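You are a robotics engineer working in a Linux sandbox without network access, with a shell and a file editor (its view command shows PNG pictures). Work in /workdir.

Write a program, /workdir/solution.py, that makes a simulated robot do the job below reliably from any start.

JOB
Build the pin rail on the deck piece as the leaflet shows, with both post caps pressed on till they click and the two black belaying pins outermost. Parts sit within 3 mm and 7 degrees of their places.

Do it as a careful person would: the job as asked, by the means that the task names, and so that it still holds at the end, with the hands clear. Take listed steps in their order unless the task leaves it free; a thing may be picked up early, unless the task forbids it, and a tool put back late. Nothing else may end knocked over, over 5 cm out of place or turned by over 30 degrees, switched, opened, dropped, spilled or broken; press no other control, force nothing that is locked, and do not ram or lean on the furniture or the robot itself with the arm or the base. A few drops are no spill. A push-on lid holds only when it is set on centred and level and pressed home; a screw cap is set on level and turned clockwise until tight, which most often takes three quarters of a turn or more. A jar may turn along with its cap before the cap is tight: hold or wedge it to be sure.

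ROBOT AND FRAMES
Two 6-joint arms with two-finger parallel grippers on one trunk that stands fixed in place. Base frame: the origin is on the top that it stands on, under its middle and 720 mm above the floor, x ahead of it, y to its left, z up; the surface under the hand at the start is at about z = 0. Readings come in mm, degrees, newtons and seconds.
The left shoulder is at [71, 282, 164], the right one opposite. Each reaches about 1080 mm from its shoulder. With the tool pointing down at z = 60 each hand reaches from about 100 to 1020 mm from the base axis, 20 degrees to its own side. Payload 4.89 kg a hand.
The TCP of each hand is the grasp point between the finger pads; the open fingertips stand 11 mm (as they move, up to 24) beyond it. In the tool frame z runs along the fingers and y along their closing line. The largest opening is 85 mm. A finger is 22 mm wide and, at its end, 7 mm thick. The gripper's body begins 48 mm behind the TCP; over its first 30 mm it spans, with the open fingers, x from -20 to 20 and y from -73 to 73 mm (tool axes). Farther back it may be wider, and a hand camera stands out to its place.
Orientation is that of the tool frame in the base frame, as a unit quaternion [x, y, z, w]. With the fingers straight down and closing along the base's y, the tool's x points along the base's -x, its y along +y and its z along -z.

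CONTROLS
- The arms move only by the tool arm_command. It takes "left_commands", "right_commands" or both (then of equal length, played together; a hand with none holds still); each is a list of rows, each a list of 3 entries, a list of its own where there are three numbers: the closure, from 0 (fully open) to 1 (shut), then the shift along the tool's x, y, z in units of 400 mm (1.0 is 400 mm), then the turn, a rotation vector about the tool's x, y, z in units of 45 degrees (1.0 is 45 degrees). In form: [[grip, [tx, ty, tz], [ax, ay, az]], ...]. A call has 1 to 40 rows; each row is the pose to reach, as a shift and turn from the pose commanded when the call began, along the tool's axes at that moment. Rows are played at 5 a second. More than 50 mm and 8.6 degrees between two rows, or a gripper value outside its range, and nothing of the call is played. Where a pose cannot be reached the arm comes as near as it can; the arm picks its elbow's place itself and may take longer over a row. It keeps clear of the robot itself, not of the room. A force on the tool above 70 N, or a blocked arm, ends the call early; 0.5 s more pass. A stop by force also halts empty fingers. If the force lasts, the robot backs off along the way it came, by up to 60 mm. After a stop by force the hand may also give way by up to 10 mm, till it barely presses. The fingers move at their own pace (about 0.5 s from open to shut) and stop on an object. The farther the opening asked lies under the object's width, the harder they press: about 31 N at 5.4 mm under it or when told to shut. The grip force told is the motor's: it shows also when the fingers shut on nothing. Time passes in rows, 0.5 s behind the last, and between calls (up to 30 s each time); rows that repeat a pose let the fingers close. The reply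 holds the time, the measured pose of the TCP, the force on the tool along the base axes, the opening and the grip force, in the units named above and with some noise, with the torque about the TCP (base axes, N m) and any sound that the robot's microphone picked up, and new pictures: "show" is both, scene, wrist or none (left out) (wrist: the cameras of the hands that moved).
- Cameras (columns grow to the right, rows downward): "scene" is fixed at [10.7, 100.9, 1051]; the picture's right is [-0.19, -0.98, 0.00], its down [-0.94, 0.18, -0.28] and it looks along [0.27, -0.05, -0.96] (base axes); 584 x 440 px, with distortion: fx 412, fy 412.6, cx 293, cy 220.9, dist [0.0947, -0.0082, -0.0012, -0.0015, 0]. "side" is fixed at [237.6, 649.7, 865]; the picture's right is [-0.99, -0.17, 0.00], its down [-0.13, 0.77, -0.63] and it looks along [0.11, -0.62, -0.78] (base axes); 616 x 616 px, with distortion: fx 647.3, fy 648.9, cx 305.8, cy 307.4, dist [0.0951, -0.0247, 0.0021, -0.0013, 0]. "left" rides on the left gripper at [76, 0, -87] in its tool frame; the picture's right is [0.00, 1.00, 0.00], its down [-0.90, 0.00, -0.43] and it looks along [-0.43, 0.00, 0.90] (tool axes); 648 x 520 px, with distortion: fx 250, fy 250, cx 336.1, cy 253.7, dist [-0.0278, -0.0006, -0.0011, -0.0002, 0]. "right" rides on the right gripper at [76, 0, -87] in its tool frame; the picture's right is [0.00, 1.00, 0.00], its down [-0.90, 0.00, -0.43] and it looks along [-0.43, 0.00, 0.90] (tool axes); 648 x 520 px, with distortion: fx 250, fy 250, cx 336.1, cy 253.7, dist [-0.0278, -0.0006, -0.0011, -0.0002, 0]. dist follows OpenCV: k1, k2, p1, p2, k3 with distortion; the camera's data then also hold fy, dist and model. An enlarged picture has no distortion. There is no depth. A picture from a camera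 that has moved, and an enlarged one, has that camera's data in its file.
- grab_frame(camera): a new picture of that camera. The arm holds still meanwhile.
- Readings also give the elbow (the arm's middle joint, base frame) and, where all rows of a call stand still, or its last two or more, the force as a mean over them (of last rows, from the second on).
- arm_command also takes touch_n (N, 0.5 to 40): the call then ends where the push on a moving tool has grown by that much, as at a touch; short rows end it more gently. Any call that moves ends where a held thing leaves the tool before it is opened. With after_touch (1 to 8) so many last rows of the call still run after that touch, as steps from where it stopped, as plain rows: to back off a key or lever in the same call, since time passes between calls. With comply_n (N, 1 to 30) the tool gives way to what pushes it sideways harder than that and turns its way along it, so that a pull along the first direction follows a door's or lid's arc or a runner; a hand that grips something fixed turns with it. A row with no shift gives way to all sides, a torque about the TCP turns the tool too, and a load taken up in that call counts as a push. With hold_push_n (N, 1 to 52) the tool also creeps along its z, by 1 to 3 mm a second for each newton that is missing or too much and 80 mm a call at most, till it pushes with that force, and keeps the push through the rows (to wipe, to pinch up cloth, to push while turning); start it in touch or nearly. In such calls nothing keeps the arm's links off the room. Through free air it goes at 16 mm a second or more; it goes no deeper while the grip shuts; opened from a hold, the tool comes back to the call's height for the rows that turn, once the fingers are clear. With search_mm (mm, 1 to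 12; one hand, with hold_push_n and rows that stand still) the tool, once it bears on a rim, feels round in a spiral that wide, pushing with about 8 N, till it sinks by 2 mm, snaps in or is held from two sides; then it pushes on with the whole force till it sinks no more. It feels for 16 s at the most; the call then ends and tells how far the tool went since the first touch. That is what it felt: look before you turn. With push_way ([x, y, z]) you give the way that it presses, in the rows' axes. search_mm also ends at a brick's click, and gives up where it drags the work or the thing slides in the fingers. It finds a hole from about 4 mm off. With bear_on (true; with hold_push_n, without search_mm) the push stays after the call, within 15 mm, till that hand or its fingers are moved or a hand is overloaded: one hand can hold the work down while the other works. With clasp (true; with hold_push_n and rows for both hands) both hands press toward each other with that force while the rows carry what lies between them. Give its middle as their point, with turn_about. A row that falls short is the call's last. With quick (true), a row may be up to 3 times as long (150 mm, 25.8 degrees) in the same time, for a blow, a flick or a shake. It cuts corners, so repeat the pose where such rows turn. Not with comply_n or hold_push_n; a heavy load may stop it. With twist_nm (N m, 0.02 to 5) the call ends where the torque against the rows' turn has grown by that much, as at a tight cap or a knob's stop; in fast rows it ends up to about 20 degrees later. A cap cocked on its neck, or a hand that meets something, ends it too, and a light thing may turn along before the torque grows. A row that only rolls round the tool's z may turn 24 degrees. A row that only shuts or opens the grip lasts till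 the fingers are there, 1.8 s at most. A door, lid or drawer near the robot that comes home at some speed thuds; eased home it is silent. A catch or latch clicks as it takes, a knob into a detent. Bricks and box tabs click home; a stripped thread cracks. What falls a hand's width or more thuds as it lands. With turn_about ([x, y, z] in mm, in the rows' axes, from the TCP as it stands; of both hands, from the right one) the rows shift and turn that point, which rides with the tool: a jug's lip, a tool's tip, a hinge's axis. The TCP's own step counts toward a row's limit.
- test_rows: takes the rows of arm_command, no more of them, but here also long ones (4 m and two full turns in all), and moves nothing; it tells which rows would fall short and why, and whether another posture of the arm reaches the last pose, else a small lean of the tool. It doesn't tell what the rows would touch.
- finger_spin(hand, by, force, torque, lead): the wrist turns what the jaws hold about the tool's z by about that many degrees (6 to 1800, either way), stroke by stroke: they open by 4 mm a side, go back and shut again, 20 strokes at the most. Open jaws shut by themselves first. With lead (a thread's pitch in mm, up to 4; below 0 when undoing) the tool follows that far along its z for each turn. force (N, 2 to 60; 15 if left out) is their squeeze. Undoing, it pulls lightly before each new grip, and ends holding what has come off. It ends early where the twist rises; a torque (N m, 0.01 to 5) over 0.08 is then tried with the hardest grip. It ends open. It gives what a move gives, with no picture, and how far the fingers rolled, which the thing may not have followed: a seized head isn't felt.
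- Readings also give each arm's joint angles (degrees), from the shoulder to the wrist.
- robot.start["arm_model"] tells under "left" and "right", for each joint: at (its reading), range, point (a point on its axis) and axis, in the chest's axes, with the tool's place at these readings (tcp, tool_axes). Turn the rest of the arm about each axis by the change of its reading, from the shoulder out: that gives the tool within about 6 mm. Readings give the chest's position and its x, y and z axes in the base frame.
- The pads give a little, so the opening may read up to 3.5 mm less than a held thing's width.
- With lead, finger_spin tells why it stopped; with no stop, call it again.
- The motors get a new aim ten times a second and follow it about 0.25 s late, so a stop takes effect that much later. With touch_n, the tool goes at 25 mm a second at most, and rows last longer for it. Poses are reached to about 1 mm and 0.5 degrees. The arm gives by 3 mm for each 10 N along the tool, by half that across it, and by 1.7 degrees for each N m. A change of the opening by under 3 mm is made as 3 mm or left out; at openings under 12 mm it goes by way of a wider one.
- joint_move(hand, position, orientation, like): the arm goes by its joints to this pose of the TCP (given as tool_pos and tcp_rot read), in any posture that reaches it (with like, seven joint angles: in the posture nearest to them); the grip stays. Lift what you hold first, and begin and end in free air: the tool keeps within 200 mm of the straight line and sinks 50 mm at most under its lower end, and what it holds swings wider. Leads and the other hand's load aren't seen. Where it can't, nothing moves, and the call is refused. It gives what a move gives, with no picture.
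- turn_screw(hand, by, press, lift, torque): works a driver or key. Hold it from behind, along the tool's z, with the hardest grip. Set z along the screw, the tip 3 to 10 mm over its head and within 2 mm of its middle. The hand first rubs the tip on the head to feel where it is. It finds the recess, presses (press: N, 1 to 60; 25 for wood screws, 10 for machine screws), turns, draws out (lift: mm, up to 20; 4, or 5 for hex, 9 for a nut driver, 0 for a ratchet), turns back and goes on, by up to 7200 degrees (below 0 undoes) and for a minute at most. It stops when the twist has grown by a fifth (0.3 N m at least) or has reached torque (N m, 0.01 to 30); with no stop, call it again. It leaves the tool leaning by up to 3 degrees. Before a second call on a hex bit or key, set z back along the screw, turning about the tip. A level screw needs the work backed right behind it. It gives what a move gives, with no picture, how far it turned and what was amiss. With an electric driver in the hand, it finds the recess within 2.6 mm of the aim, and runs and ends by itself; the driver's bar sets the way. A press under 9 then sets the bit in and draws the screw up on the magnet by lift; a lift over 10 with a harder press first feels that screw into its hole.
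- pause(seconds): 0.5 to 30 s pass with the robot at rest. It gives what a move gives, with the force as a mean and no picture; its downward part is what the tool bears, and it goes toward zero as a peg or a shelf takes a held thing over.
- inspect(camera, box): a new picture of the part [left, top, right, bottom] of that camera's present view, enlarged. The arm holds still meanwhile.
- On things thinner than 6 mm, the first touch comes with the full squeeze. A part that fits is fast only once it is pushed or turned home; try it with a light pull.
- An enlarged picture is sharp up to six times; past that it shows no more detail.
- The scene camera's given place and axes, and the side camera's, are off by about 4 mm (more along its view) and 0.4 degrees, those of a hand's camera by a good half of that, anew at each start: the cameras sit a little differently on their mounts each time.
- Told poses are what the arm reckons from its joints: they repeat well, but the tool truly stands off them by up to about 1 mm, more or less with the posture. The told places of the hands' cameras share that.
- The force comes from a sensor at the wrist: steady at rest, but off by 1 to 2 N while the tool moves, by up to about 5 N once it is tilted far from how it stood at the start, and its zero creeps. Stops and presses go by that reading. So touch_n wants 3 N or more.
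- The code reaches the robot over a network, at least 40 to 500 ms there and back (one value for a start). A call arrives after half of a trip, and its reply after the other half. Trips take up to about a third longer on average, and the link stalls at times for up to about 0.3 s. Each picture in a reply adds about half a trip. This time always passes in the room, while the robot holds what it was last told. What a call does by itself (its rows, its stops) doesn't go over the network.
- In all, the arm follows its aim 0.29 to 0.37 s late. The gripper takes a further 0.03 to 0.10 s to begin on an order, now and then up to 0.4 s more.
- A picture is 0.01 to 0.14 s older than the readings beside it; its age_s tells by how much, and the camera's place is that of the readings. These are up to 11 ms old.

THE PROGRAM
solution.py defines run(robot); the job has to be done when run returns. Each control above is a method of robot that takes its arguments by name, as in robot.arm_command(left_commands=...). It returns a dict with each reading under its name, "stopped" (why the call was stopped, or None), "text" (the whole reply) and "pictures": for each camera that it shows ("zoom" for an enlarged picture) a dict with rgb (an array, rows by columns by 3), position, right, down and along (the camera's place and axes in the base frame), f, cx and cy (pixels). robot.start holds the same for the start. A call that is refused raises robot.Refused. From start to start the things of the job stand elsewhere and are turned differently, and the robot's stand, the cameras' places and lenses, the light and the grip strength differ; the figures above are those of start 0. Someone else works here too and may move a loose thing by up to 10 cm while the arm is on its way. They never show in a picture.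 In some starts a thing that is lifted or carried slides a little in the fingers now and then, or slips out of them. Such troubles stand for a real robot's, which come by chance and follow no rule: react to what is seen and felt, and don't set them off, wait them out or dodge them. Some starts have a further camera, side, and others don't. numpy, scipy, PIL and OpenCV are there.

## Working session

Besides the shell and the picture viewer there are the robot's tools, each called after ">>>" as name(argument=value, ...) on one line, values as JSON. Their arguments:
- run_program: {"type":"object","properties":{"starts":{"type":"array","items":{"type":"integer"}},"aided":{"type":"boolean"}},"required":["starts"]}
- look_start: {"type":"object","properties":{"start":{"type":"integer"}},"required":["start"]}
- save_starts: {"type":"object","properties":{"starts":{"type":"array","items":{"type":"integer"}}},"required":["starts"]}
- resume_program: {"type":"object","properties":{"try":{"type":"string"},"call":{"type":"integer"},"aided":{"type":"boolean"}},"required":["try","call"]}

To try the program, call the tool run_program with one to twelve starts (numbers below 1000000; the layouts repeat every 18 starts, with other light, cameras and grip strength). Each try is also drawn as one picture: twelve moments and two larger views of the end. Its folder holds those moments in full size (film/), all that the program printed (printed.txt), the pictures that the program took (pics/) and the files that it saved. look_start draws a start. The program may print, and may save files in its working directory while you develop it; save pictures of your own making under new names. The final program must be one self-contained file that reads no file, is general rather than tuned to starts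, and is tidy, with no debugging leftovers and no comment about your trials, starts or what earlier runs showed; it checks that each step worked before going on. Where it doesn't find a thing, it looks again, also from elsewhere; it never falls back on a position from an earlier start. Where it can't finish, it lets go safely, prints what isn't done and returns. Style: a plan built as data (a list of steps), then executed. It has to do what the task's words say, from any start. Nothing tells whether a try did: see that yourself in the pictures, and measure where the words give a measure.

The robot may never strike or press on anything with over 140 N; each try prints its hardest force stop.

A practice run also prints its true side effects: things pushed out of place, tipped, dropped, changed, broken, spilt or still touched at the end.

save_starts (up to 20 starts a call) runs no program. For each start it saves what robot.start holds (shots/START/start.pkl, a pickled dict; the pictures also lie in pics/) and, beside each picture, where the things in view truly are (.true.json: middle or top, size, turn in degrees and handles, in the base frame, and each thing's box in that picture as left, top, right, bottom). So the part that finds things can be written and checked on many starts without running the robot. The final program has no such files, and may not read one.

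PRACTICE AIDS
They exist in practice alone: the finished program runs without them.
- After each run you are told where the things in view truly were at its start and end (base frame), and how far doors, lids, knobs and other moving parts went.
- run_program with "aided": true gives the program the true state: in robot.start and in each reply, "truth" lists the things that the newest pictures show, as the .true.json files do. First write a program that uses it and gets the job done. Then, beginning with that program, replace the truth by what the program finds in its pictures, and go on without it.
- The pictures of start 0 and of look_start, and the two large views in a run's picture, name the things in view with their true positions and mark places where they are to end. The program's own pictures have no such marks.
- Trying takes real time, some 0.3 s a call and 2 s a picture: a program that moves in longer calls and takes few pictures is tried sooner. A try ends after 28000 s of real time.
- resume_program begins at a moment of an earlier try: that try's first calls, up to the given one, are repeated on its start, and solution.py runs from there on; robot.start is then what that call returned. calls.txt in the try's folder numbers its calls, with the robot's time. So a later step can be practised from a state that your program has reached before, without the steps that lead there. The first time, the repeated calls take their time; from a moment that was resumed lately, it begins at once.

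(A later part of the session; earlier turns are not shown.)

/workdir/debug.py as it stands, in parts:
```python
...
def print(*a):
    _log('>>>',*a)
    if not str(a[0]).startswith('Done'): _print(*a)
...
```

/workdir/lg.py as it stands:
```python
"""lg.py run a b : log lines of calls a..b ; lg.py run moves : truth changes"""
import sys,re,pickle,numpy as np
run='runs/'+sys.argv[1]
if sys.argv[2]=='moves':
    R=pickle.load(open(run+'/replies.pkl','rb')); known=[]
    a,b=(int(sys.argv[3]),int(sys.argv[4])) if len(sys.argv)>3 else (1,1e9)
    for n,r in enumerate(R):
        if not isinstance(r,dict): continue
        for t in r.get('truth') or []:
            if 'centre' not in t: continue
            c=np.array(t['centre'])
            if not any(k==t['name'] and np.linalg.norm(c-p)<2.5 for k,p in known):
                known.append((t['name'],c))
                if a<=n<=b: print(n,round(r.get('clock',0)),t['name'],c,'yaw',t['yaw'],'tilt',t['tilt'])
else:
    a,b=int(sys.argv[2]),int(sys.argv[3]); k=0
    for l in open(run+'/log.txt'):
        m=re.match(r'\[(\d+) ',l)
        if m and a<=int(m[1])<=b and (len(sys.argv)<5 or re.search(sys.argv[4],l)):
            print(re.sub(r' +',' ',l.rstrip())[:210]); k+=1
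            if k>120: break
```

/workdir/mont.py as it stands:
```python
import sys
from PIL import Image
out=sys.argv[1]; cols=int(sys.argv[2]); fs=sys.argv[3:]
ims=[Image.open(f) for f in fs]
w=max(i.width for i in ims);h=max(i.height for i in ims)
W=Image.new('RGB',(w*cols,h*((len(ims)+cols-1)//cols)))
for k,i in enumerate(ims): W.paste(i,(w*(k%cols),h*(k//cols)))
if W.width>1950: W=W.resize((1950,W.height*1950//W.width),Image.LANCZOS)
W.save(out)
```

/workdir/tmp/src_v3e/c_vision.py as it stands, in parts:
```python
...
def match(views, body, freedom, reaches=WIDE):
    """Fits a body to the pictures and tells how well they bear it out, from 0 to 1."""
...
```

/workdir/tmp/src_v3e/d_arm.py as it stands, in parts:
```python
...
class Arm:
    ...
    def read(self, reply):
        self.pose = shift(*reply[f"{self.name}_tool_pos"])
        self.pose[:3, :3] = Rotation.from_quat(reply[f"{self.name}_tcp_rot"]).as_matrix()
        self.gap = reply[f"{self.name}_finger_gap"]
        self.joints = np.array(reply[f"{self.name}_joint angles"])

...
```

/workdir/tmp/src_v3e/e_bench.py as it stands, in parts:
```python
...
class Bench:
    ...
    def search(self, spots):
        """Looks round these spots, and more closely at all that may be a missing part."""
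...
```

```bash
cd /workdir && python3 lg.py 026_start48 moves 130 280 2>&1 | cut -c1-220 | head -30; echo; python3 lg.py 026_start65 moves 270 520 2>&1 | cut -c1-260 | head -50
```

```text
134 229 post cap [169. 204.  66.] yaw -120.0 tilt 0
137 232 post cap [202. 161. 121.] yaw -120.0 tilt 0
138 234 post cap [202. 161.  21.] yaw -121.0 tilt 0
166 283 post cap [202. 161.  66.] yaw -121.0 tilt 0
169 290 post cap [ 279. -152.  154.] yaw -120.0 tilt 0
173 294 post cap [ 280. -153.  137.] yaw -120.0 tilt 1
174 297 post cap [ 280. -153.  127.] yaw -120.0 tilt 0
276 494 post cap [153. 161.  58.] yaw 95.0 tilt 0
279 501 post cap [197. 127. 115.] yaw 160.0 tilt 0
280 507 post cap [249.  78. 145.] yaw -122.0 tilt 0

275 453 wooden belaying pin [ 330. -230.   84.] yaw -91.0 tilt 1
278 460 wooden belaying pin [ 384. -146.  254.] yaw -114.0 tilt 1
279 462 wooden belaying pin [354. -58. 253.] yaw -138.0 tilt 0
280 464 wooden belaying pin [329. -55.  41.] yaw 134.0 tilt 89
281 466 wooden belaying pin [327. -53.  41.] yaw 135.0 tilt 89
325 564 wooden belaying pin [ 330. -175.   84.] yaw -89.0 tilt 1
328 572 wooden belaying pin [331. -13. 177.] yaw -89.0 tilt 1
329 573 wooden belaying pin [331. -14. 164.] yaw -89.0 tilt 1
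332 575 wooden belaying pin [332. -14. 148.] yaw -89.0 tilt 0
333 583 wooden belaying pin [332. -14. 113.] yaw -89.0 tilt 0
335 585 wooden belaying pin [331. -45. 113.] yaw -105.0 tilt 4
337 0 pin rail [334.   1. 108.] yaw -90.0 tilt 2
337 0 iron belaying pin [334. -69. 114.] yaw 135.0 tilt 4
337 0 wooden belaying pin [339. -38. 113.] yaw -161.0 tilt 4
337 0 post cap [334. 106. 127.] yaw 74.0 tilt 2
337 0 post cap [ 335. -103.  127.] yaw -74.0 tilt 3
339 0 wooden belaying pin [330. -14. 115.] yaw -16.0 tilt 4
339 0 post cap [ 329. -104.  126.] yaw -74.0 tilt 1
340 0 iron belaying pin [328. -70. 114.] yaw 166.0 tilt 5
340 0 wooden belaying pin [328. -14. 113.] yaw -28.0 tilt 2
340 0 post cap [327. 104. 127.] yaw 73.0 tilt 2
341 0 wooden belaying pin [330. -12. 113.] yaw -45.0 tilt 4
342 0 wooden belaying pin [324. -10. 113.] yaw -70.0 tilt 2
343 0 wooden belaying pin [322. -16. 113.] yaw -100.0 tilt 1
347 0 pin rail [328.   0. 107.] yaw -90.0 tilt 2
347 0 wooden belaying pin [327. -42. 113.] yaw -45.0 tilt 3
354 0 post cap [330. 107. 127.] yaw 71.0 tilt 1
354 0 post cap [ 332. -101.  127.] yaw -73.0 tilt 1
361 0 wooden belaying pin [324. -46. 114.] yaw -44.0 tilt 0
363 648 wooden belaying pin [321. -10. 112.] yaw -100.0 tilt 1
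370 661 wooden belaying pin [ 265. -230.   85.] yaw -91.0 tilt 0
370 661 post cap [ 326. -104.  127.] yaw -74.0 tilt 3
373 668 wooden belaying pin [330. -33. 197.] yaw -138.0 tilt 0
374 671 wooden belaying pin [235. -83.  40.] yaw -161.0 tilt 162
374 671 wooden belaying pin [331.  15. 165.] yaw -150.0 tilt 0
375 0 wooden belaying pin [ 267. -109.   17.] yaw 63.0 tilt 94
376 0 wooden belaying pin [ 267. -111.   15.] yaw 36.0 tilt 89
377 674 wooden belaying pin [328. -17. 113.] yaw 107.0 tilt 2
377 674 wooden belaying pin [331.  13. 148.] yaw -150.0 tilt 0
378 682 wooden belaying pin [331.  13. 113.] yaw -135.0 tilt 0
380 684 iron belaying pin [331. -72. 120.] yaw -15.0 tilt 1
380 684 post cap [330. 101. 127.] yaw 73.0 tilt 1
384 0 iron belaying pin [331. -71. 116.] yaw -45.0 tilt 2
391 0 wooden belaying pin [325. -15. 113.] yaw 140.0 tilt 1
392 0 wooden belaying pin [325.  13. 114.] yaw 75.0 tilt 2
397 0 wooden belaying pin [330. -19. 113.] yaw -104.0 tilt 5
399 0 wooden belaying pin [334.  13. 114.] yaw 44.0 tilt 5
407 750 wooden belaying pin [339. -11. 112.] yaw 20.0 tilt 1
409 0 wooden belaying pin [336. -11. 113.] yaw 10.0 tilt 2
415 764 iron belaying pin [332. -69. 133.] yaw 76.0 tilt 7
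```

```bash
cd /workdir && python3 lg.py 026_start65 319 342 2>&1 | cut -c1-260 | grep -v "blobs\|holders" | head -60; cat lg.py
```

```text
[319 555s] cmd right 19 [330.7, -175.0, 132.8] F [-0.4, -0.3, 0.1] gap 32.3
[320 555s] track wooden pin 0.2s q 1.00 fill 1.00 [ 332. -175.5 39.5] err [ 2. -0.5 -0.5] inhand [ -0.73 0.63 123.9 ] [ 0.05 -0.23 -57.3 ]
[321 556s] cmd right 2 [332.2, -175.2, 128.3] F [-0.4, 0.1, 0.0] gap 32.3
[322 559s] cmd right 11 {'touch_n': 5} [331.7, -175.5, 78.2] F [-0.2, 0.0, 0.5] gap 32.3
[323 561s] cmd right 4 {'touch_n': 4} [331.7, -175.5, 72.5] F [-0.7, -0.4, 0.1] gap 32.3
[324 562s] cmd right 3 [331.8, -175.5, 72.6] F [0.1, 0.2, 0.5] gap 11.7
[325 564s] cmd right 6 [331.4, -175.1, 117.5] F [-0.7, -0.5, -0.9] gap 11.7
[328 572s] cmd right 26 [332.0, -13.9, 210.6] F [-0.7, 0.7, -0.1] gap 11.7
[329 573s] cmd right 2 [332.1, -13.8, 196.8] F [-0.5, 0.1, 0.3] gap 11.7
[329 573s] hover 1.0s [332.1 -13.8 196.8] z[-0. -0. -1.] x[-0.5 0.87 -0. ] lean 0
[330 573s] held wooden pin 0.6s q 0.98 fill 1.00 [332.1 -13.7 164.8] err [1.1 0.3 0.8] inhand [ 1.03 -0.51 63.2 ] [ -0.3 0.57 -57.29]
[330 573s] sight q 0.99 [ 0.13 -0.1 1.09] [-0.06 0.1 0. ]
[330 573s] rim q 1.00 [0.01 0.01 0. ] [-0. -0. 0.01]
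[330 573s] misfit measure wooden pin [1.03 0.38] q 0.98
[331 573s] hover 0.0s [332.7 -14.3 197.5] z[-0. -0. -1.] x[-0.5 0.87 -0. ] lean 0
[332 575s] cmd right 4 [333.1, -14.6, 181.1] F [-0.2, 0.4, 0.8] gap 11.7
[333 583s] cmd right 37 {'touch_n': 4} [332.9, -14.5, 145.9] F [-0.4, 0.3, 0.4] gap 11.7 stopped in row 34 (right hand): the force on the tool changed by as mu
[333 583s] misfit lower wooden pin [ 0.57 -0.4 ] q 0.98
[334 583s] sight q 1.00 [ 0.59 -0.25 1.31] [-0.04 0.25 -0.26]
[334 583s] rim q 1.00 [0.04 0. 0. ] [-0. -0. 0.06]
[334 583s] misfit shows_at wooden pin [ 0.1 -0.03] q 0.95
[335 585s] cmd right 3 [332.9, -14.5, 145.9] F [-0.2, 0.4, -0.1] gap 18.7
[336 587s] cmd right 6 [332.6, -14.9, 195.8] F [0.0, -0.4, -0.5] gap 18.7
[337 587s] sight q 0.74 [-2.65 0.45 -0.4 ] [ 0.08 -0.32 0.42]
[337 587s] rim q 0.92 [-0.09 -0.02 0. ] [ 0. 0. -0.12]
[337 587s] misfit shows_at wooden pin [ 1.12 -0.51] q 0.98
[337 587s] >>> Done: set a wooden pin in hole 3
[341 587s] test right hand would fall short: row 7 (row 7: the arm would meet the robot's body; short by 44.0 mm and 0.0 degrees; no clear posture reaches the last pose from here; it doe
"""lg.py run a b : log lines of calls a..b ; lg.py run moves : truth changes"""
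import sys,re,pickle,numpy as np
run='runs/'+sys.argv[1]
if sys.argv[2]=='moves':
    R=pickle.load(open(run+'/replies.pkl','rb')); known=[]
    a,b=(int(sys.argv[3]),int(sys.argv[4])) if len(sys.argv)>3 else (1,1e9)
    for n,r in enumerate(R):
        if not isinstance(r,dict): continue
        for t in r.get('truth') or []:
            if 'centre' not in t: continue
            c=np.array(t['centre'])
            if not any(k==t['name'] and np.linalg.norm(c-p)<2.5 for k,p in known):
                known.append((t['name'],c))
                if a<=n<=b: print(n,round(r.get('clock',0)),t['name'],c,'yaw',t['yaw'],'tilt',t['tilt'])
else:
    a,b=int(sys.argv[2]),int(sys.argv[3]); k=0
    for l in open(run+'/log.txt'):
        m=re.match(r'\[(\d+) ',l)
        if m and a<=int(m[1])<=b and (len(sys.argv)<5 or re.search(sys.argv[4],l)):
            print(re.sub(r' +',' ',l.rstrip())[:210]); k+=1
            if k>120: break
```

```bash
cd /workdir && cat > tmp/yaws.py <<'E'
import sys,pickle,numpy as np
R=pickle.load(open('runs/'+sys.argv[1]+'/replies.pkl','rb')); a,b=int(sys.argv[2]),int(sys.argv[3]); last=None
for n in range(a,min(b,len(R)-1)+1):
    r=R[n]
    if not isinstance(r,dict) or not r.get('truth'): continue
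    s=' | '.join(f"{t['name'].split()[0][:4]} {t['centre'][0]:.0f},{t['centre'][1]:.0f},{t['centre'][2]:.0f} y{t['yaw']:.0f} t{t['tilt']}" for t in r['truth'] if 'centre' in t and t['centre'][2]>65 and 'leaflet' not in t['name'] and 'cap' not in t['name'])
    if s!=last: print(n,s)
    last=s
E
python3 tmp/yaws.py 026_start65 262 338 | head -40; python3 - <<'E'
import pickle
R=pickle.load(open('/workdir/runs/026_start65/replies.pkl','rb'))
print(R[333]['text'][:1500]); print(R[335]['text'][:900]); print(R[335]['truth'][4])
E
```

```text
262 bitt 331,-104,71 y-90 t0 | bitt 330,104,71 y-90 t0 | pin 331,0,107 y-90 t0 | iron 331,-70,113 y-152 t0 | wood 331,-42,113 y-149 t0
263 bitt 330,-104,71 y-90 t0 | bitt 330,104,71 y-90 t0 | pin 331,0,107 y-90 t0 | iron 331,-70,113 y-152 t0 | wood 331,-42,113 y-149 t0
275 bitt 330,-104,71 y-90 t0 | bitt 330,104,71 y-90 t0 | pin 331,0,107 y-90 t0 | iron 331,-70,113 y-152 t0 | wood 331,-42,113 y-149 t0 | wood 330,-230,84 y-91 t1
276 bitt 330,-104,71 y-90 t0 | bitt 330,104,71 y-90 t0 | pin 331,0,107 y-90 t0 | iron 331,-70,113 y-152 t0 | wood 331,-42,113 y-149 t0 | wood 331,-230,84 y-91 t1
278 bitt 330,-104,71 y-90 t0 | bitt 330,104,71 y-90 t0 | pin 331,0,107 y-90 t0 | iron 331,-70,113 y-152 t0 | wood 331,-42,113 y-149 t0 | wood 384,-146,254 y-114 t1
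279 bitt 330,-104,71 y-90 t0 | bitt 330,104,71 y-90 t0 | pin 331,0,107 y-90 t0 | iron 331,-70,113 y-152 t0 | wood 331,-42,113 y-149 t0 | wood 354,-58,253 y-138 t0
280 bitt 330,-104,71 y-90 t0 | bitt 330,104,71 y-90 t0 | pin 331,0,107 y-90 t0 | iron 331,-70,113 y-152 t0 | wood 331,-42,113 y-149 t0
325 bitt 330,-104,71 y-90 t0 | bitt 330,104,71 y-90 t0 | pin 331,0,107 y-90 t0 | iron 331,-70,113 y-152 t0 | wood 331,-42,113 y-149 t0 | wood 330,-175,84 y-89 t1
328 bitt 330,-104,71 y-90 t0 | bitt 330,104,71 y-90 t0 | pin 331,0,107 y-90 t0 | iron 331,-70,113 y-152 t0 | wood 331,-42,113 y-149 t0 | wood 331,-13,177 y-89 t1
329 bitt 330,-104,71 y-90 t0 | bitt 330,104,71 y-90 t0 | pin 331,0,107 y-90 t0 | iron 331,-70,113 y-152 t0 | wood 331,-42,113 y-149 t0 | wood 331,-14,164 y-89 t1
332 bitt 330,-104,71 y-90 t0 | bitt 330,104,71 y-90 t0 | pin 331,0,107 y-90 t0 | iron 331,-70,113 y-152 t0 | wood 331,-42,113 y-149 t0 | wood 332,-14,148 y-89 t0
333 bitt 331,-104,71 y-90 t1 | bitt 331,104,71 y-90 t1 | pin 332,0,107 y-90 t1 | iron 332,-70,113 y-152 t1 | wood 332,-42,113 y-149 t1 | wood 332,-14,113 y-89 t0
334 bitt 331,-104,71 y-90 t1 | bitt 331,104,71 y-90 t1 | pin 332,0,107 y-90 t1 | iron 331,-70,113 y-152 t1 | wood 332,-42,113 y-149 t1 | wood 332,-14,113 y-89 t0
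335 bitt 331,-104,71 y-90 t1 | bitt 331,104,71 y-90 t0 | pin 331,-1,107 y-90 t1 | iron 331,-70,113 y165 t2 | wood 331,-45,113 y-105 t4 | wood 332,-15,114 y-76 t4
336 bitt 330,-104,71 y-89 t0 | bitt 330,104,71 y-90 t1 | pin 330,0,107 y-90 t1 | iron 330,-70,113 y135 t3 | wood 330,-42,113 y-165 t2 | wood 330,-14,113 y-1 t2
337 bitt 332,-103,72 y-90 t3 | bitt 332,105,72 y-90 t2 | pin 334,1,108 y-90 t2 | iron 334,-69,114 y135 t4 | wood 339,-38,113 y-161 t4 | wood 334,-13,114 y-13 t2
338 bitt 331,-104,71 y-90 t1 | bitt 330,104,71 y-91 t0 | pin 331,0,107 y-90 t0 | iron 332,-70,114 y135 t2 | wood 337,-39,112 y-160 t1 | wood 331,-14,113 y-15 t3
clock: 582.9
left_tool_pos: [540.7, 470.2, 369.0]
left_tcp_rot: [0.0, 1.0, 0.001, 0.001]
left_force: [0.4, -0.4, 0.4]
left_torque: [0.05, 0.05, 0.0]
left_finger_gap: 40.0
left_grip_force: 0.1
left_joint angles: [-22.0, -3.7, 0.0, 90.4, 86.8, 90.0, -22.0]
left_elbow: [37.1, 403.0, 587.9]
right_tool_pos: [332.9, -14.5, 145.9]
right_tcp_rot: [0.501, 0.865, 0.003, 0.007]
right_force: [-0.4, 0.3, 0.4]
right_torque: [-0.02, 0.02, -0.01]
right_finger_gap: 11.7
right_grip_force: 31.6
right_joint angles: [40.5, 4.3, 0.0, 116.6, 121.4, 90.6, 100.6]
right_elbow: [79.9, -393.9, 587.9]
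right joints allow a turn about the tool's z of: [70.0, -270.0]
chest position: [-0.0, 0.0, 163.9]
chest axes: [[1.0, 0.0, 0.0], [0.0, 1.0, 0.0], [0.0, 0.0, 1.0]]
stopped in row 34 (right hand): the force on the tool changed by as much as was asked; the commanded pose now lies on the row's line, as far along as the tool got
clock: 584.9
left_tool_pos: [540.7, 470.2, 369.0]
left_tcp_rot: [0.0, 1.0, 0.001, 0.001]
left_force: [0.4, -0.4, 0.5]
left_mean force: [0.26, -0.46, 0.36]
left_torque: [0.05, 0.05, 0.01]
left_finger_gap: 40.0
left_grip_force: 0.0
left_joint angles: [-22.0, -3.7, 0.0, 90.4, 86.8, 90.0, -22.0]
left_elbow: [37.1, 403.0, 587.9]
right_tool_pos: [332.9, -14.5, 145.9]
right_tcp_rot: [0.501, 0.865, 0.003, 0.007]
right_force: [-0.2, 0.4, -0.1]
right_mean force: [-0.36, 0.43, -0.12]
right_torque: [-0.05, -0.02, -0.01]
right_finger_gap: 18.7
right_grip_force: 0.0
right_joint angles: [40.4, 4.3, 0.0, 116.6, 121.4, 90.6, 100.6]
right_elbow: [79.9, -393.9, 587.9]
right joints allow a turn about the tool's z of: [70.0, -270.0]
chest position: [-0.0, 0.0, 163.9]
chest axes: [[1.0, 0.0, 0.0], [0.0, 1.0, 0.0], [0.0, 0.0, 1.0]]
{'name': 'wooden belaying pin', 'centre': [331.0, -45.0, 113.0], 'size': [12.0, 12.0, 61.0], 'yaw': -105.0, 'tilt': 4, 'foot_top_z': [82.0, 144.0]}
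```

```bash
cd /workdir && cat > tmp/kicks.py <<'E'
import sys,pickle,glob,re,numpy as np
rows=[]
for run in sorted(sum([glob.glob(f'runs/0{k}_*') for k in (18,19,20,25,26)],[])):
    try: R=pickle.load(open(run+'/replies.pkl','rb'))
    except: continue
    L=open(run+'/log.txt').read().splitlines()
    for i,l in enumerate(L):
        m=re.match(r'\[(\d+) .*misfit lower (wooden|black) pin \[(.*)\]',l)
        if not m: continue
        n=int(m[1]); mf=np.array(m[3].split(),float)
        if mf[1]>3: continue
        # release call
        k=next((k for k in range(n+1,min(n+5,len(R))) if isinstance(R[k],dict) and any(15<R[k].get(h+'_finger_gap',0)<22 for h in('left','right'))),None)
        if k is None or k+2>=len(R): continue
        def T(j): 
            while not (isinstance(R[j],dict) and R[j].get('truth')): j-=1
            return R[j]['truth']
        def pins(j): return [t for t in T(j) if 'belaying' in t['name'] and 105<t['centre'][2]<122]
        def rail(j): return next((t for t in T(j) if t['name']=='pin rail'),None)
        a,b=pins(k-1),pins(k+2)
        if not a or not rail(k-1) or not rail(n-1): continue
        d=[]
        for p in a:
            q=min(b,key=lambda q:abs(q['centre'][1]-p['centre'][1])) if b else p
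            d.append(abs((q['yaw']-p['yaw']+180)%360-180))
        S=[np.array(re.search(r'\[([^\]]*)\] \[',x[x.index('q '):])[1].split(),float) for x in L[i-9:i+3] if ' sight q' in x]
        push=S[-1]-S[0]*.5 if len(S)>1 else np.zeros(3)
        rows.append((run[5:],k,len(a),max(d),rail(k-1)['tilt'],rail(k-1)['centre'][0]-rail(n-1)['centre'][0],push[0],push[1],mf[0],mf[1]))
print(len(rows))
A=np.array([r[2:] for r in rows],float)
for t in (0,1,2): 
    s=A[A[:,2]==t]
    if len(s): print('tilt',t,len(s),'kick>2',(s[:,1]>2).sum(),'kick>10',(s[:,1]>10).sum(),'|push|',abs(s[:,4]).mean().round(2))
print('push x pct',np.percentile(abs(A[:,4]),[50,75,90,97]).round(2),'y',np.percentile(abs(A[:,5]),[50,75,90,97]).round(2),'h',np.percentile(A[:,7],[3,25,50,75,97]).round(2))
for r in rows:
    if r[3]>4: print(r[:6],np.round(r[6:],2))
E
python3 tmp/kicks.py | head -50
```

```text
306
tilt 0 284 kick>2 2 kick>10 2 |push| 0.25
tilt 1 1 kick>2 1 kick>10 1 |push| 0.52
push x pct [0.16 0.31 0.52 1.24] y [0.2  0.36 0.57 0.86] h [-0.71 -0.24 -0.    0.21  0.69]
('026_start65', 335, 3, 76.0, 1, 1.0) [ 0.52 -0.2   0.57 -0.4 ]
('026_start65', 380, 3, 120.0, 0, 2.0) [-0.05  0.06  0.68 -6.6 ]
('026_start65', 677, 5, 59.0, 0, 1.0) [ 0.56  0.48  0.51 -5.76]
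```

```bash
cd /workdir && python3 - <<'E'
import re
s=open('tmp/kicks.py').read()
s=s.replace("""        S=[np.array(re.search(r'\\[([^\\]]*)\\] \\[',x[x.index('q '):])[1].split(),float) for x in L[i-9:i+3] if ' sight q' in x]
        push=S[-1]-S[0]*.5 if len(S)>1 else np.zeros(3)
""","""        j=max(j for j in range(i) if '] held ' in L[j])
        S=[sum(np.array(re.search(r'\\[([^\\]]*)\\] \\[',x[x.index('q '):])[1].split(),float) for x in L[t:t+2]) for t in range(j,i+3) if ' sight q' in L[t] and 'rim q' in L[t+1]]
        if len(S)!=2 or R[n].get('right_tool_pos')[2]<120 or R[n].get('left_tool_pos')[2]<120: continue
        push=S[-1]-S[0]*.5
""")
s+="""
print()
for r in sorted(rows,key=lambda r:-abs(r[6]))[:16]: print(r[:6],np.round(r[6:],2))
print(A[:,4].mean(),A[:,4].std(),A[:,5].mean(),A[:,5].std())
for d in(-1,0,1): print(d,(A[:,3]==d).sum(),A[A[:,3]==d,4].mean())
"""
open('tmp/kicks.py','w').write(s)
E
python3 tmp/kicks.py | head -50
```

```text
243
tilt 0 225 kick>2 2 kick>10 2 |push| 0.19
tilt 1 1 kick>2 1 kick>10 1 |push| 0.56
push x pct [0.15 0.28 0.41 0.54] y [0.2  0.33 0.5  0.68] h [-0.77 -0.29 -0.03  0.14  0.69]
('026_start65', 335, 3, 76.0, 1, 1.0) [ 0.56 -0.2   0.57 -0.4 ]
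('026_start65', 380, 3, 120.0, 0, 2.0) [-0.05  0.1   0.68 -6.6 ]
('026_start65', 677, 5, 59.0, 0, 1.0) [ 0.56  0.5   0.51 -5.76]

('018_start5', 423, 5, 0.0, 0, 0.0) [-0.74 -0.38  0.69  0.15]
('018_start7', 308, 1, 0.0, 0, 1.0) [ 0.7  -0.1   0.49 -0.2 ]
('025_start59', 462, 2, 0.0, 0, 1.0) [ 0.7  -0.1   0.48 -0.38]
('026_start56', 412, 3, 0.0, 180, 1.0) [0.63 0.08 0.35 0.35]
('025_start55', 534, 2, 0.0, 0, 0.0) [ 0.62  0.28  0.25 -0.19]
('026_start65', 677, 5, 59.0, 0, 1.0) [ 0.56  0.5   0.51 -5.76]
('026_start65', 335, 3, 76.0, 1, 1.0) [ 0.56 -0.2   0.57 -0.4 ]
('019_start12', 307, 3, 0.0, 0, 1.0) [ 0.55 -0.2   0.31 -0.16]
('019_start11', 369, 4, 0.0, 0, -1.0) [-0.53 -0.3   0.53  0.16]
('019_start8', 334, 4, 0.0, 0, 0.0) [ 0.51 -0.05  0.59 -0.17]
('018_start7', 353, 3, 0.0, 0, 1.0) [ 0.5   0.03  0.36 -0.2 ]
('020_start36', 438, 5, 0.0, 180, 0.0) [ 0.5  -0.2   0.17  0.01]
('025_start55', 603, 5, 0.0, 0, 1.0) [ 0.47  0.22  0.17 -0.08]
('025_start59', 556, 6, 0.0, 0, -1.0) [-0.46  0.34  0.36 -0.69]
('025_start58', 233, 1, 0.0, 0, 1.0) [0.45 0.57 0.23 0.36]
('026_start69', 460, 2, 0.0, 0, 0.0) [ 0.45 -0.23  0.36 -0.06]
0.08835390946502057 0.2296798770931102 0.0006584362139917665 0.3010704130635322
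-1 23 -0.1432608695652174
0 192 0.08388020833333333
1 27 0.3225925925925926
```

```bash
cd /workdir && cat ex5.py | head -50; sed -n 330,338p runs/026_start65/calls.txt | cut -c1-200
```

```text
def run(robot):
    np.set_printoptions(precision=1, suppress=True, linewidth=200)
    robot.start['pictures']['left']=robot.start['pictures']['zoom']; arm=Arm(robot,'left'); arm.opening=0
    C=shift(-.2,0,.6)@arm.pose; P0=C.copy()
    def play(poses,**o):
        nonlocal C
        arm.pose=C; goal=poses[-1]
        r=robot.arm_command(**arm.rows(poses),**o); arm.read(r); C=goal
        if r['stopped']: C=raised(goal,arm.pose[2,3]-goal[2,3])
        return r
    def go(goal,n=2,pace=10,**o): return play(line(C,goal,pace)+[goal]*(n-1),**o)
    def at(x,y,z): return placed(P0,np.array([330.3+x,-104.2+y,z]))
    for mode in ('f25','helix','comply'):
      print(mode)
      for x,y in [(0,0),(0,.6),(0,-.6),(.6,0),(-.6,0),(.6,.6),(-.6,-.6),(.6,-.6),(-.6,.6),(0,-1)]:
        go(at(x,y,124)); C=placed(C,(C[:3,3]+arm.pose[:3,3])/2); go(at(x,y,119)); out=[f'{arm.pose[:2,3]-(330.3,-104.2)}']
        for k in range(3):
            if mode=='f25': r=go(at(x,y,103),pace=1.5,touch_n=25)
            elif mode=='comply': r=go(at(x,y,103),pace=1.5,touch_n=15,comply_n=1.5); C=arm.pose.copy()
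            else:
                z0=C[2,3]; r=play([at(x+.6*np.cos(1.57*j),y+.6*np.sin(1.57*j),z0-j) for j in range(1,int(z0-106))]+[at(x,y,104.5),at(x,y,103),at(x,y,103)],touch_n=15)
                if r['stopped']: C=placed(C,arm.pose[:3,3])
            out.append(f"{arm.pose[:3,3]-(330.3,-104.2,0)}F{np.array(r['left_force'])}")
            if not r['stopped']: break
        print(' | '.join(out))
        go(raised(C,124-C[2,3]),pace=4)
330 572.8 s inspect
331 573.8 s test_rows
332 575.4 s arm_command
333 582.9 s arm_command
334 583.0 s inspect
335 584.9 s arm_command
336 586.9 s arm_command
337 587.0 s inspect
338 588.4 s test_rows
```

```bash
cd /workdir && cat > ex6.py <<'E'
import numpy as np
from scipy.spatial.transform import Rotation
def run(robot):
    R=Rotation.from_quat(robot.start['right_tcp_rot']).as_matrix(); C=np.zeros(3)
    def go(g,*pts,**o):
        nonlocal C
        r=robot.arm_command(right_commands=[[g,((np.array(p)-C)@R/400).tolist(),[0,0,0]] for p in pts],**o); C=np.array(pts[-1],float); return r
    def state(r):
        T=[t for t in r['truth'] if 'centre' in t and t['centre'][2]>100 and 'leaflet' not in t['name'] and 'cap' not in t['name']]
        return ' '.join(f"{t['centre'][0]:.0f},{t['centre'][2]:.0f}y{t['yaw']:.0f}t{t['tilt']}" for t in T),max(t['tilt'] for t in T)
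    N=np.array([-.6,.2,0]); op=1-18.7/85
    for d in [0,0,.4,-.4,.4,.6,-.6,.6,-.6,.6,.9,-.9,.9,-.9,1.3,-1.3,1.3,-1.3,2,-2,2]:
        P=N+(d,0,0); r=go(1,P+(0,0,3),P+(0,0,3),P,P,P,show='wrist'); a=state(r)[0]; p=r['right_tool_pos']; f=r['right_force']
        b,t=state(go(op,P,P,P,show='wrist'))
        print(d,p,f,a,'->',b)
        if t>1:
            print(state(go(op,*[P]*20,show='wrist')))
            if state(go(op,*[P]*20,show='wrist'))[1]>0: break
        go(op,N+(0,0,3),N+(0,0,3),N,N); go(1,N,N,N)
E
cp ex6.py solution.py
```

```text
(no output)
```

>>> resume_program(try="026_start65", call=333, aided=true)

```text
start 65: the program ran to its end; ended at 720 s after 84 calls; force stops 0; side effects: bitts pin2 is still touched; picture: runs/027_start65/film.png
truly, at the start (base frame, mm): bitt post middle [390.0, 175.0, 60.0], turned -90.0 degrees; bitt post middle [390.0, 230.0, 60.0], turned -90.0 degrees; pin rail middle [243.0, 0.0, 16.0], turned -90.0 degrees; iron belaying pin middle [395.0, -230.0, 40.0], turned -90.0 degrees; wooden belaying pin middle [395.0, -175.0, 40.0], turned -90.0 degrees; wooden belaying pin middle [330.0, -175.0, 40.0], turned -90.0 degrees; wooden belaying pin middle [330.0, -230.0, 40.0], turned -90.0 degrees; wooden belaying pin middle [265.0, -230.0, 40.0], turned -90.0 degrees; iron belaying pin middle [265.0, -175.0, 40.0], turned -90.0 degrees; post cap middle [287.0, 189.0, 21.0], turned 71.0 degrees; post cap middle [447.0, 244.0, 21.0], turned -65.0 degrees; pin rail leaflet middle [612.0, 30.0, 133.0], turned -94.0 degrees; deck piece middle [330.0, 0.0, 22.0], turned -90.0 degrees; pin rail board middle [340.0, 0.0, 16.0], turned -90.0 degrees
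truly, at the end (base frame, mm): bitt post middle [330.0, -104.0, 71.0], turned -90.0 degrees; bitt post middle [330.0, 104.0, 71.0], turned -90.0 degrees; pin rail middle [331.0, 1.0, 107.0], turned -90.0 degrees; iron belaying pin middle [331.0, -69.0, 113.0], turned -152.0 degrees; wooden belaying pin middle [331.0, -41.0, 113.0], turned -149.0 degrees; wooden belaying pin middle [331.0, -13.0, 113.0], turned -76.0 degrees; wooden belaying pin middle [327.0, -53.0, 41.0], turned 135.0 degrees; wooden belaying pin middle [265.0, -230.0, 40.0], turned -90.0 degrees; iron belaying pin middle [265.0, -175.0, 40.0], turned -90.0 degrees; post cap middle [330.0, 104.0, 126.0], turned 73.0 degrees; post cap middle [330.0, -104.0, 126.0], turned -74.0 degrees; deck piece middle [330.0, 0.0, 22.0], turned -90.0 degrees; pin rail board middle [340.0, 0.0, 16.0], turned -90.0 degrees; pin rail leaflet middle [612.0, 30.0, 133.0], turned -94.0 degrees
> 331,107y-90t0 331,113y-152t0 331,113y-149t0 331,113y-88t0
-0.6 [331.8, -14.8, 145.7] [0.0, -0.2, 0.4] 331,107y-90t0 331,113y-152t0 331,113y-149t0 331,113y-88t0 -> 331,107y-90t0 331,113y-152t0 331,113y-149t0 331,113y-88t0
0.6 [332.6, -14.6, 145.7] [-1.1, -0.3, -0.4] 331,107y-90t0 331,113y-152t0 331,113y-149t0 332,113y-87t1 -> 331,107y-90t0 331,113y-152t0 331,113y-149t0 331,113y-86t0
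-0.6 [331.6, -14.3, 145.7] [-0.5, -0.5, 0.1] 330,107y-90t0 330,113y-152t0 331,113y-149t0 330,113y-86t0 -> 330,107y-90t0 330,113y-152t0 331,113y-149t0 330,113y-86t0
0.6 [332.6, -13.9, 146.2] [-0.2, -0.7, 0.3] 331,107y-90t0 331,113y-152t0 331,113y-149t0 331,113y-85t1 -> 331,107y-90t0 331,113y-152t0 331,113y-149t0 331,113y-85t0
0.9 [333.1, -14.7, 146.2] [-0.5, 0.4, 0.7] 332,107y-90t0 331,113y-152t0 331,113y-149t0 332,113y-85t0 -> 331,107y-90t0 331,113y-152t0 331,113y-149t0 331,113y-85t0
-0.9 [331.2, -14.0, 145.8] [-0.5, 0.0, 0.1] 330,107y-90t0 330,113y-152t0 330,113y-149t0 330,113y-85t0 -> 330,107y-90t0 330,113y-152t0 330,113y-149t0 330,113y-85t0
0.9 [333.3, -14.4, 145.7] [-0.7, -0.3, 0.6] 331,107y-90t0 331,113y-152t0 331,113y-149t0 332,113y-83t1 -> 331,107y-90t0 331,113y-152t0 331,113y-149t0 331,113y-82t0
-0.9 [331.2, -14.0, 145.8] [-0.3, -0.4, 0.0] 331,107y-90t0 330,113y-152t0 330,113y-149t0 330,113y-82t0 -> 331,107y-90t0 330,113y-152t0 330,113y-149t0 330,113y-82t0
1.3 [333.2, -14.2, 145.7] [-0.6, -0.9, 0.2] 331,107y-90t0 331,113y-152t0 331,113y-149t0 332,113y-80t1 -> 331,107y-90t0 331,113y-152t0 331,113y-149t0 331,113y-80t0
-1.3 [331.1, -14.5, 146.3] [-0.4, -0.6, 0.5] 331,107y-90t0 330,113y-152t0 330,113y-149t0 330,113y-80t1 -> 331,107y-90t0 330,113y-152t0 330,113y-149t0 330,113y-79t0
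1.3 [333.4, -14.3, 146.0] [-0.4, -0.3, 0.7] 331,107y-90t0 331,113y-152t0 331,113y-149t0 331,113y-79t1 -> 331,107y-90t0 331,113y-152t0 331,113y-149t0 331,113y-79t0
-1.3 [331.1, -14.7, 145.7] [-0.9, 0.7, 0.8] 330,107y-90t0 330,113y-152t0 330,113y-149t0 330,113y-79t0 -> 330,107y-90t0 330,113y-152t0 330,113y-149t0 330,113y-79t0
2 [334.2, -14.4, 146.5] [-1.2, 0.6, 0.3] 332,107y-90t1 332,113y-152t1 332,113y-149t1 332,114y-78t2 -> 331,107y-90t0 331,113y-152t0 331,113y-149t0 331,113y-77t0
-2 [330.4, -13.9, 145.9] [0.3, -0.3, 1.2] 330,107y-90t0 330,113y-152t0 329,113y-149t0 329,113y-77t0 -> 330,107y-90t0 330,113y-152t0 330,113y-149t0 330,113y-77t0
2 [334.1, -14.5, 145.7] [-1.0, 0.1, 1.0] 332,107y-90t1 332,113y-152t1 332,113y-149t1 332,113y-76t1 -> 331,107y-90t0 331,113y-152t0 331,113y-149t0 331,113y-76t0
```

```bash
cd /workdir && python3 - <<'E'
s=open('ex6.py').read()
i=s.index("    N=np.array")
open('ex6h.py','w').write(s[:i])
open('solution.py','w').write(s[:i]+'''    P=np.zeros(3); op=1-18.7/85
    print(state(go(1,*[P]*5,show='wrist'))[0])
    for k in range(4): print(state(go(op,*[P]*3,show='wrist'))[0])
''')
E
```

```text
(no output)
```

>>> resume_program(try="026_start65", call=333, aided=true)

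```text
start 65: the program ran to its end; ended at 591 s after 5 calls; force stops 0; side effects: none; picture: runs/028_start65/film.png
truly, at the start (base frame, mm): bitt post middle [390.0, 175.0, 60.0], turned -90.0 degrees; bitt post middle [390.0, 230.0, 60.0], turned -90.0 degrees; pin rail middle [243.0, 0.0, 16.0], turned -90.0 degrees; iron belaying pin middle [395.0, -230.0, 40.0], turned -90.0 degrees; wooden belaying pin middle [395.0, -175.0, 40.0], turned -90.0 degrees; wooden belaying pin middle [330.0, -175.0, 40.0], turned -90.0 degrees; wooden belaying pin middle [330.0, -230.0, 40.0], turned -90.0 degrees; wooden belaying pin middle [265.0, -230.0, 40.0], turned -90.0 degrees; iron belaying pin middle [265.0, -175.0, 40.0], turned -90.0 degrees; post cap middle [287.0, 189.0, 21.0], turned 71.0 degrees; post cap middle [447.0, 244.0, 21.0], turned -65.0 degrees; pin rail leaflet middle [612.0, 30.0, 133.0], turned -94.0 degrees; deck piece middle [330.0, 0.0, 22.0], turned -90.0 degrees; pin rail board middle [340.0, 0.0, 16.0], turned -90.0 degrees
truly, at the end (base frame, mm): bitt post middle [330.0, -104.0, 71.0], turned -90.0 degrees; bitt post middle [330.0, 104.0, 71.0], turned -90.0 degrees; pin rail middle [331.0, 0.0, 107.0], turned -90.0 degrees; wooden belaying pin middle [331.0, -42.0, 113.0], turned -149.0 degrees; wooden belaying pin middle [331.0, -14.0, 113.0], turned -89.0 degrees; wooden belaying pin middle [327.0, -53.0, 41.0], turned 135.0 degrees; wooden belaying pin middle [265.0, -230.0, 40.0], turned -90.0 degrees; iron belaying pin middle [265.0, -175.0, 40.0], turned -90.0 degrees; post cap middle [330.0, 104.0, 126.0], turned 73.0 degrees; deck piece middle [330.0, 0.0, 22.0], turned -90.0 degrees; pin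 rail board middle [340.0, 0.0, 16.0], turned -90.0 degrees; pin rail leaflet middle [612.0, 30.0, 133.0], turned -94.0 degrees
332,107y-90t1 332,113y-89t0
331,107y-90t0 331,113y-149t0 331,113y-89t0
331,107y-90t0 331,113y-149t0 331,113y-89t0
331,107y-90t0 331,113y-149t0 331,113y-89t0
331,107y-90t0 331,113y-149t0 331,113y-89t0
```

```bash
cd /workdir && python3 - <<'E'
s=open('ex6h.py').read()
open('solution.py','w').write(s+'''    P=np.array([-.8,.2,0]); op=1-18.7/85
    def watch(tag,g,P,n=3,rows=8):
        for k in range(n):
            r=go(g,*[P]*rows,show='both'); print(tag,state(r)[0],r['right_force'],r.get('heard',''))
    watch('open',op,P,2)
    watch('grip',1,P,4)
    watch('open',op,P,2)
    for y in (-28,-56):
        go(op,C+(0,0,40)); Q=P+(0,y,0); go(.7,Q+(0,0,40),Q+(0,0,40),Q+(0,0,20),Q)
        watch(f'grip{y}',1,Q,3); watch('open',op,Q,2)
''')
E
```

```text
(no output)
```

>>> resume_program(try="026_start65", call=335, aided=true)

```text
start 65: the program ran to its end; ended at 636 s after 22 calls; force stops 0; side effects: none; picture: runs/029_start65/film.png
truly, at the start (base frame, mm): bitt post middle [390.0, 175.0, 60.0], turned -90.0 degrees; bitt post middle [390.0, 230.0, 60.0], turned -90.0 degrees; pin rail middle [243.0, 0.0, 16.0], turned -90.0 degrees; iron belaying pin middle [395.0, -230.0, 40.0], turned -90.0 degrees; wooden belaying pin middle [395.0, -175.0, 40.0], turned -90.0 degrees; wooden belaying pin middle [330.0, -175.0, 40.0], turned -90.0 degrees; wooden belaying pin middle [330.0, -230.0, 40.0], turned -90.0 degrees; wooden belaying pin middle [265.0, -230.0, 40.0], turned -90.0 degrees; iron belaying pin middle [265.0, -175.0, 40.0], turned -90.0 degrees; post cap middle [287.0, 189.0, 21.0], turned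 71.0 degrees; post cap middle [447.0, 244.0, 21.0], turned -65.0 degrees; pin rail leaflet middle [612.0, 30.0, 133.0], turned -94.0 degrees; deck piece middle [330.0, 0.0, 22.0], turned -90.0 degrees; pin rail board middle [340.0, 0.0, 16.0], turned -90.0 degrees
truly, at the end (base frame, mm): bitt post middle [331.0, -104.0, 71.0], turned -90.0 degrees; bitt post middle [330.0, 104.0, 71.0], turned -90.0 degrees; pin rail middle [331.0, -1.0, 107.0], turned -90.0 degrees; iron belaying pin middle [331.0, -70.0, 113.0], turned 46.0 degrees; wooden belaying pin middle [23.0, -51.0, 6.0], turned 97.0 degrees; wooden belaying pin middle [331.0, -15.0, 113.0], turned -45.0 degrees; wooden belaying pin middle [327.0, -53.0, 41.0], turned 135.0 degrees; wooden belaying pin middle [265.0, -230.0, 40.0], turned -90.0 degrees; iron belaying pin middle [265.0, -175.0, 40.0], turned -90.0 degrees; post cap middle [330.0, 104.0, 126.0], turned 74.0 degrees; post cap middle [263.0, -144.0, 18.0], turned 91.0 degrees; deck piece middle [330.0, 0.0, 22.0], turned -90.0 degrees; pin rail board middle [340.0, 0.0, 16.0], turned -90.0 degrees; pin rail leaflet middle [612.0, 30.0, 133.0], turned -94.0 degrees
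open 330,107y-90t0 331,113y-105t3 331,113y-75t1 [-0.7, 0.1, -0.1] 
open 330,108y-90t0 330,113y-103t2 330,114y-75t2 [-0.2, -0.1, -0.1] 
grip 331,107y-90t1 331,115y-105t1 [-1.2, 0.0, 0.1] 
grip 331,107y-90t0 331,116y-105t1 [-0.4, 1.1, 0.2] 
grip 331,107y-90t0 331,118y-105t1 [-1.1, -0.4, -0.4] 
grip 331,107y-90t0 331,118y-105t0 [-0.7, -0.3, -0.1] 
open 331,107y-90t1 331,113y-147t2 331,113y-75t3 [-0.4, 0.3, 0.3] 
open 331,108y-90t1 331,114y134t3 332,114y-13t4 [-0.1, 0.4, 0.0] 
grip-28 331,107y-90t1 331,114y105t1 334,113y-135t6 [-0.2, 0.2, -0.3] 
grip-28 331,107y-90t1 331,116y105t1 331,113y-165t4 [-0.5, -0.8, 0.7] 
grip-28 331,107y-90t0 331,117y105t1 331,113y-165t3 [-0.6, 0.8, -0.1] 
open 331,107y-90t0 331,114y166t3 331,114y75t2 331,115y166t1 [-0.2, 0.0, -0.2] 
open 331,107y-90t1 331,113y165t2 330,113y65t3 331,114y-135t3 [-0.5, 0.1, -0.3] 
grip-56 330,107y-90t0 331,113y46t1 322,112y110t1 330,113y-81t2 [-0.3, 0.0, -0.1] 
grip-56 331,107y-90t0 331,113y46t0 331,113y-75t3 [-0.4, 0.2, 0.2] thud, thud
grip-56 331,107y-90t0 331,113y46t1 328,113y-44t2 [-0.2, -0.5, 0.1] 
open 331,107y-90t0 331,113y46t0 331,113y-45t0 [-1.0, -0.2, 0.0] 
open 331,107y-90t0 331,113y46t0 331,113y-45t0 [-0.8, -0.3, 0.0]
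```

```bash
cd /workdir; python3 lg.py 026_start61 283 289 | cut -c1-230| head -14; echo; python3 lg.py 026_start48 546 554 | grep -v "blobs\|cmd" | head; echo; python3 lg.py 026_start48 590 599 | grep -v "blobs\|cmd"| head; echo;  python3 lg.py 026_start69 210 220 | grep -v "blobs\|cmd"| head;  python3 lg.py 026_start69 moves 180 225 | head; echo; python3 lg.py 026_start56 545 558 | head -24
```

```text
[283 455s] sight q 1.00 [-0.21 -0.32 0.58] [0.04 0.01 0. ]
[283 455s] rim q 1.00 [-0. -0. 0.] [ 0. 0. -0.]
[283 455s] misfit shows_at cap [ 0.33 -0.23] q 0.94
[283 455s] >>> Done: set the right cap
[285 455s] MOVE cap 2.1s Place [420.7 43.5 9. ] z[0. 0. 1.] x[ 1. -0. -0.] left tool [305.9 400.5 26.5] z[ 0.14 -0.67 -0.73] x[-0.11 0.72 -0.69] grip [-18.3 0. 17.6] z[ 0.87 -0. -0.5 ] x[ 0.5 -0. 0.87] 20 40 ba
[287 464s] cmd left 26 [297.4, 440.6, 186.4] F [-2.3, 1.3, 1.5] gap 40.5
[288 466s] cmd left 6 [297.6, 441.2, 153.5] F [-2.2, 0.9, 2.0] gap 40.5 left hand out of reach, approached as far as the arm can: row 3 (row 3: the arm would meet the robot's body; short by 25.0 mm and 0.0 degr
[288 466s] >>> Trouble with 'set the left cap': the left arm did not arrive (None)

[548 975s] face right 0.4s [294. -50. 120.] from [ 67. 80. 304.] lean 28
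[549 975s] locate wooden pin [294. -50. 120.] 3.3s [ 352.3 -137.3 98.4] [ 352.3 -137. 67.9] z[-0. -0.01 1. ] x[0.99 0.11 0. ] q 0.61 fill 1.00 err [ 72.3 -17.3 -14.6]
[551 975s] MOVE wooden pin 0.8s SEAT right tool [ 352.3 -137.7 131.2] z[ 0. 0.01 -1. ] x[-0.99 -0.11 -0. ] grip [-0. 0. 63.3] z[ 0. 0. -1.] x[-1. 0. -0.] 12 32 back [ 0. -0.01 1. ]
[554 984s] track wooden pin 0.3s q 0.00 fill 0.00 [ 352.3 -137.3 98.4] err [ 72.3 -17.3 -14.6] inhand [ 0.62 -0.23 123.46] [ -0.16 0.19 -57.3 ]
[554 984s] >>> Trouble with 'set a wooden pin in hole 3': the wooden pin is not to be seen where it was

[591 1040s] test left hand would fall short: row 7, 8, 9, 10 (row 7: the arm would meet the other arm; short by 46.0 mm and 5.0 degrees; another posture of the arm reaches the last pose)
[596 1040s] MOVE wooden pin 18.3s Place [371.6 36.8 15. ] z[-0. -1. 0.] x[ 0. -0. -1.] right tool [ 279.2 -133.6 145.2] z[-0. 0. -1.] x[-0.25 0.97 0.01] grip [-19.9 -0. 54. ] z[1. 0. 0.] x[ 0. -0.42 -0.91] 31 5
[599 1054s] track wooden pin 0.4s q 0.00 fill 0.18 [ 283.5 -110.4 125.4] err [ 3.5 9.6 12.4] inhand [48.42 22.38 80.1 ] [-51.82 -24.44 -0.19]
[599 1054s] >>> Trouble with 'set a wooden pin in hole 3': the wooden pin is not to be seen where it was

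[210 342s] face right 0.5s [228. -31. 20.] from [ 228. -293. 204.] lean 27
[211 342s] locate cap [228. -31. 20.] 1.2s [226.4 -30.3 21.2] [226.4 -30.3 9. ] z[ 0. -0. 1.] x[ 1. -0.02 -0. ] q 0.87 fill 0.99 err [0.4 0.7 0.2]
[216 351s] MOVE cap 3.6s SEAT left tool [226.4 -30.3 38.4] z[-0. 0. -1.] x[ 1. -0.02 -0. ] grip [ 0. -0. 29.1] z[-0. 0. -1.] x[ 1. -0. -0.] 20 40 back [-0. -0. 1.]
[220 362s] track cap 0.3s q 0.00 fill 0.46 [226.4 -30.3 21.4] err [0.4 0.7 0.4] inhand [ 1.29 -0.04 90.39] [ -0.08 0.08 -57.3 ]
[220 362s] >>> Trouble with 'set the right cap': the cap is not to be seen where it was
188 303 post cap [226. -31.  21.] yaw -69.0 tilt 0

[546 923s] cmd right 26 [439.1, -75.9, 192.0] F [0.1, -0.5, -0.5] gap 85.1
[547 925s] cmd right 5 [438.0, -58.4, 193.0] F [0.0, -0.6, -0.3] gap 85.1
[547 925s] face right 0.4s [418. -54. 20.] from [381. 8. 270.] lean 8
[548 925s] locate black pin [418. -54. 20.] 1.3s [420.6 -49. 13.7] [420.6 -18.5 13. ] z[ 0. -1. 0.02] x[ 0.05 -0.02 -1. ] q 0.87 fill 0.85 err [ 0.6 1. -0.3]
[550 925s] MOVE black pin 2.4s Seat [ 265. -224.6 9. ] z[ 0. -0. 1.] x[ 1. -0. -0.] right tool [419.5 -73.9 37.1] z[ 0.04 0.48 -0.88] x[-0.03 0.88 0.48] grip [-21.8 0. 55.9] z[ 0.87 0. -0.5 ] x[-0.5 0. -0.87] 1
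[552 934s] cmd right 19 [415.7, -74.3, 97.1] F [0.0, -0.5, 0.3] gap 32.0
[553 934s] track black pin 0.2s q 0.95 fill 0.88 [419.4 -48.6 14.8] err [-0.6 1.4 0.8] inhand [ 8.5 -0.36 99.49] [-49.59 -0.2 -28.69]
[554 936s] cmd right 2 [415.3, -73.6, 91.9] F [0.2, -0.3, 0.1] gap 32.0
[555 939s] cmd right 11 {'touch_n': 5} [418.1, -73.5, 42.4] F [0.2, -1.4, 0.4] gap 32.0
[556 941s] cmd right 4 {'touch_n': 4} [417.8, -73.6, 37.0] F [0.1, -0.7, 0.2] gap 32.0
[557 942s] cmd right 3 [417.8, -73.6, 37.0] F [0.0, -0.6, 0.4] gap 11.5
[558 944s] cmd right 6 [415.8, -73.9, 81.8] F [0.1, -0.6, -0.7] gap 0.0 stopped in row 6 (right hand): the held thing left the tool; the comma
[558 944s] >>> Trouble with 'set a black pin in hole 6': the black pin slipped out of the fingers
```

```bash
cd /workdir && ls runs/026_start69/o*_220_* runs/026_start48/o*_549_* runs/026_start48/o*_599_*; python3 mont.py tmp/m.jpg 3 runs/026_start69/o*_220_* runs/026_start48/o*_549_* runs/026_start48/o*_599_*
```

```text
runs/026_start48/o114_549_locate.jpg
runs/026_start48/o120_599_track.jpg
runs/026_start69/o047_220_track.jpg
```

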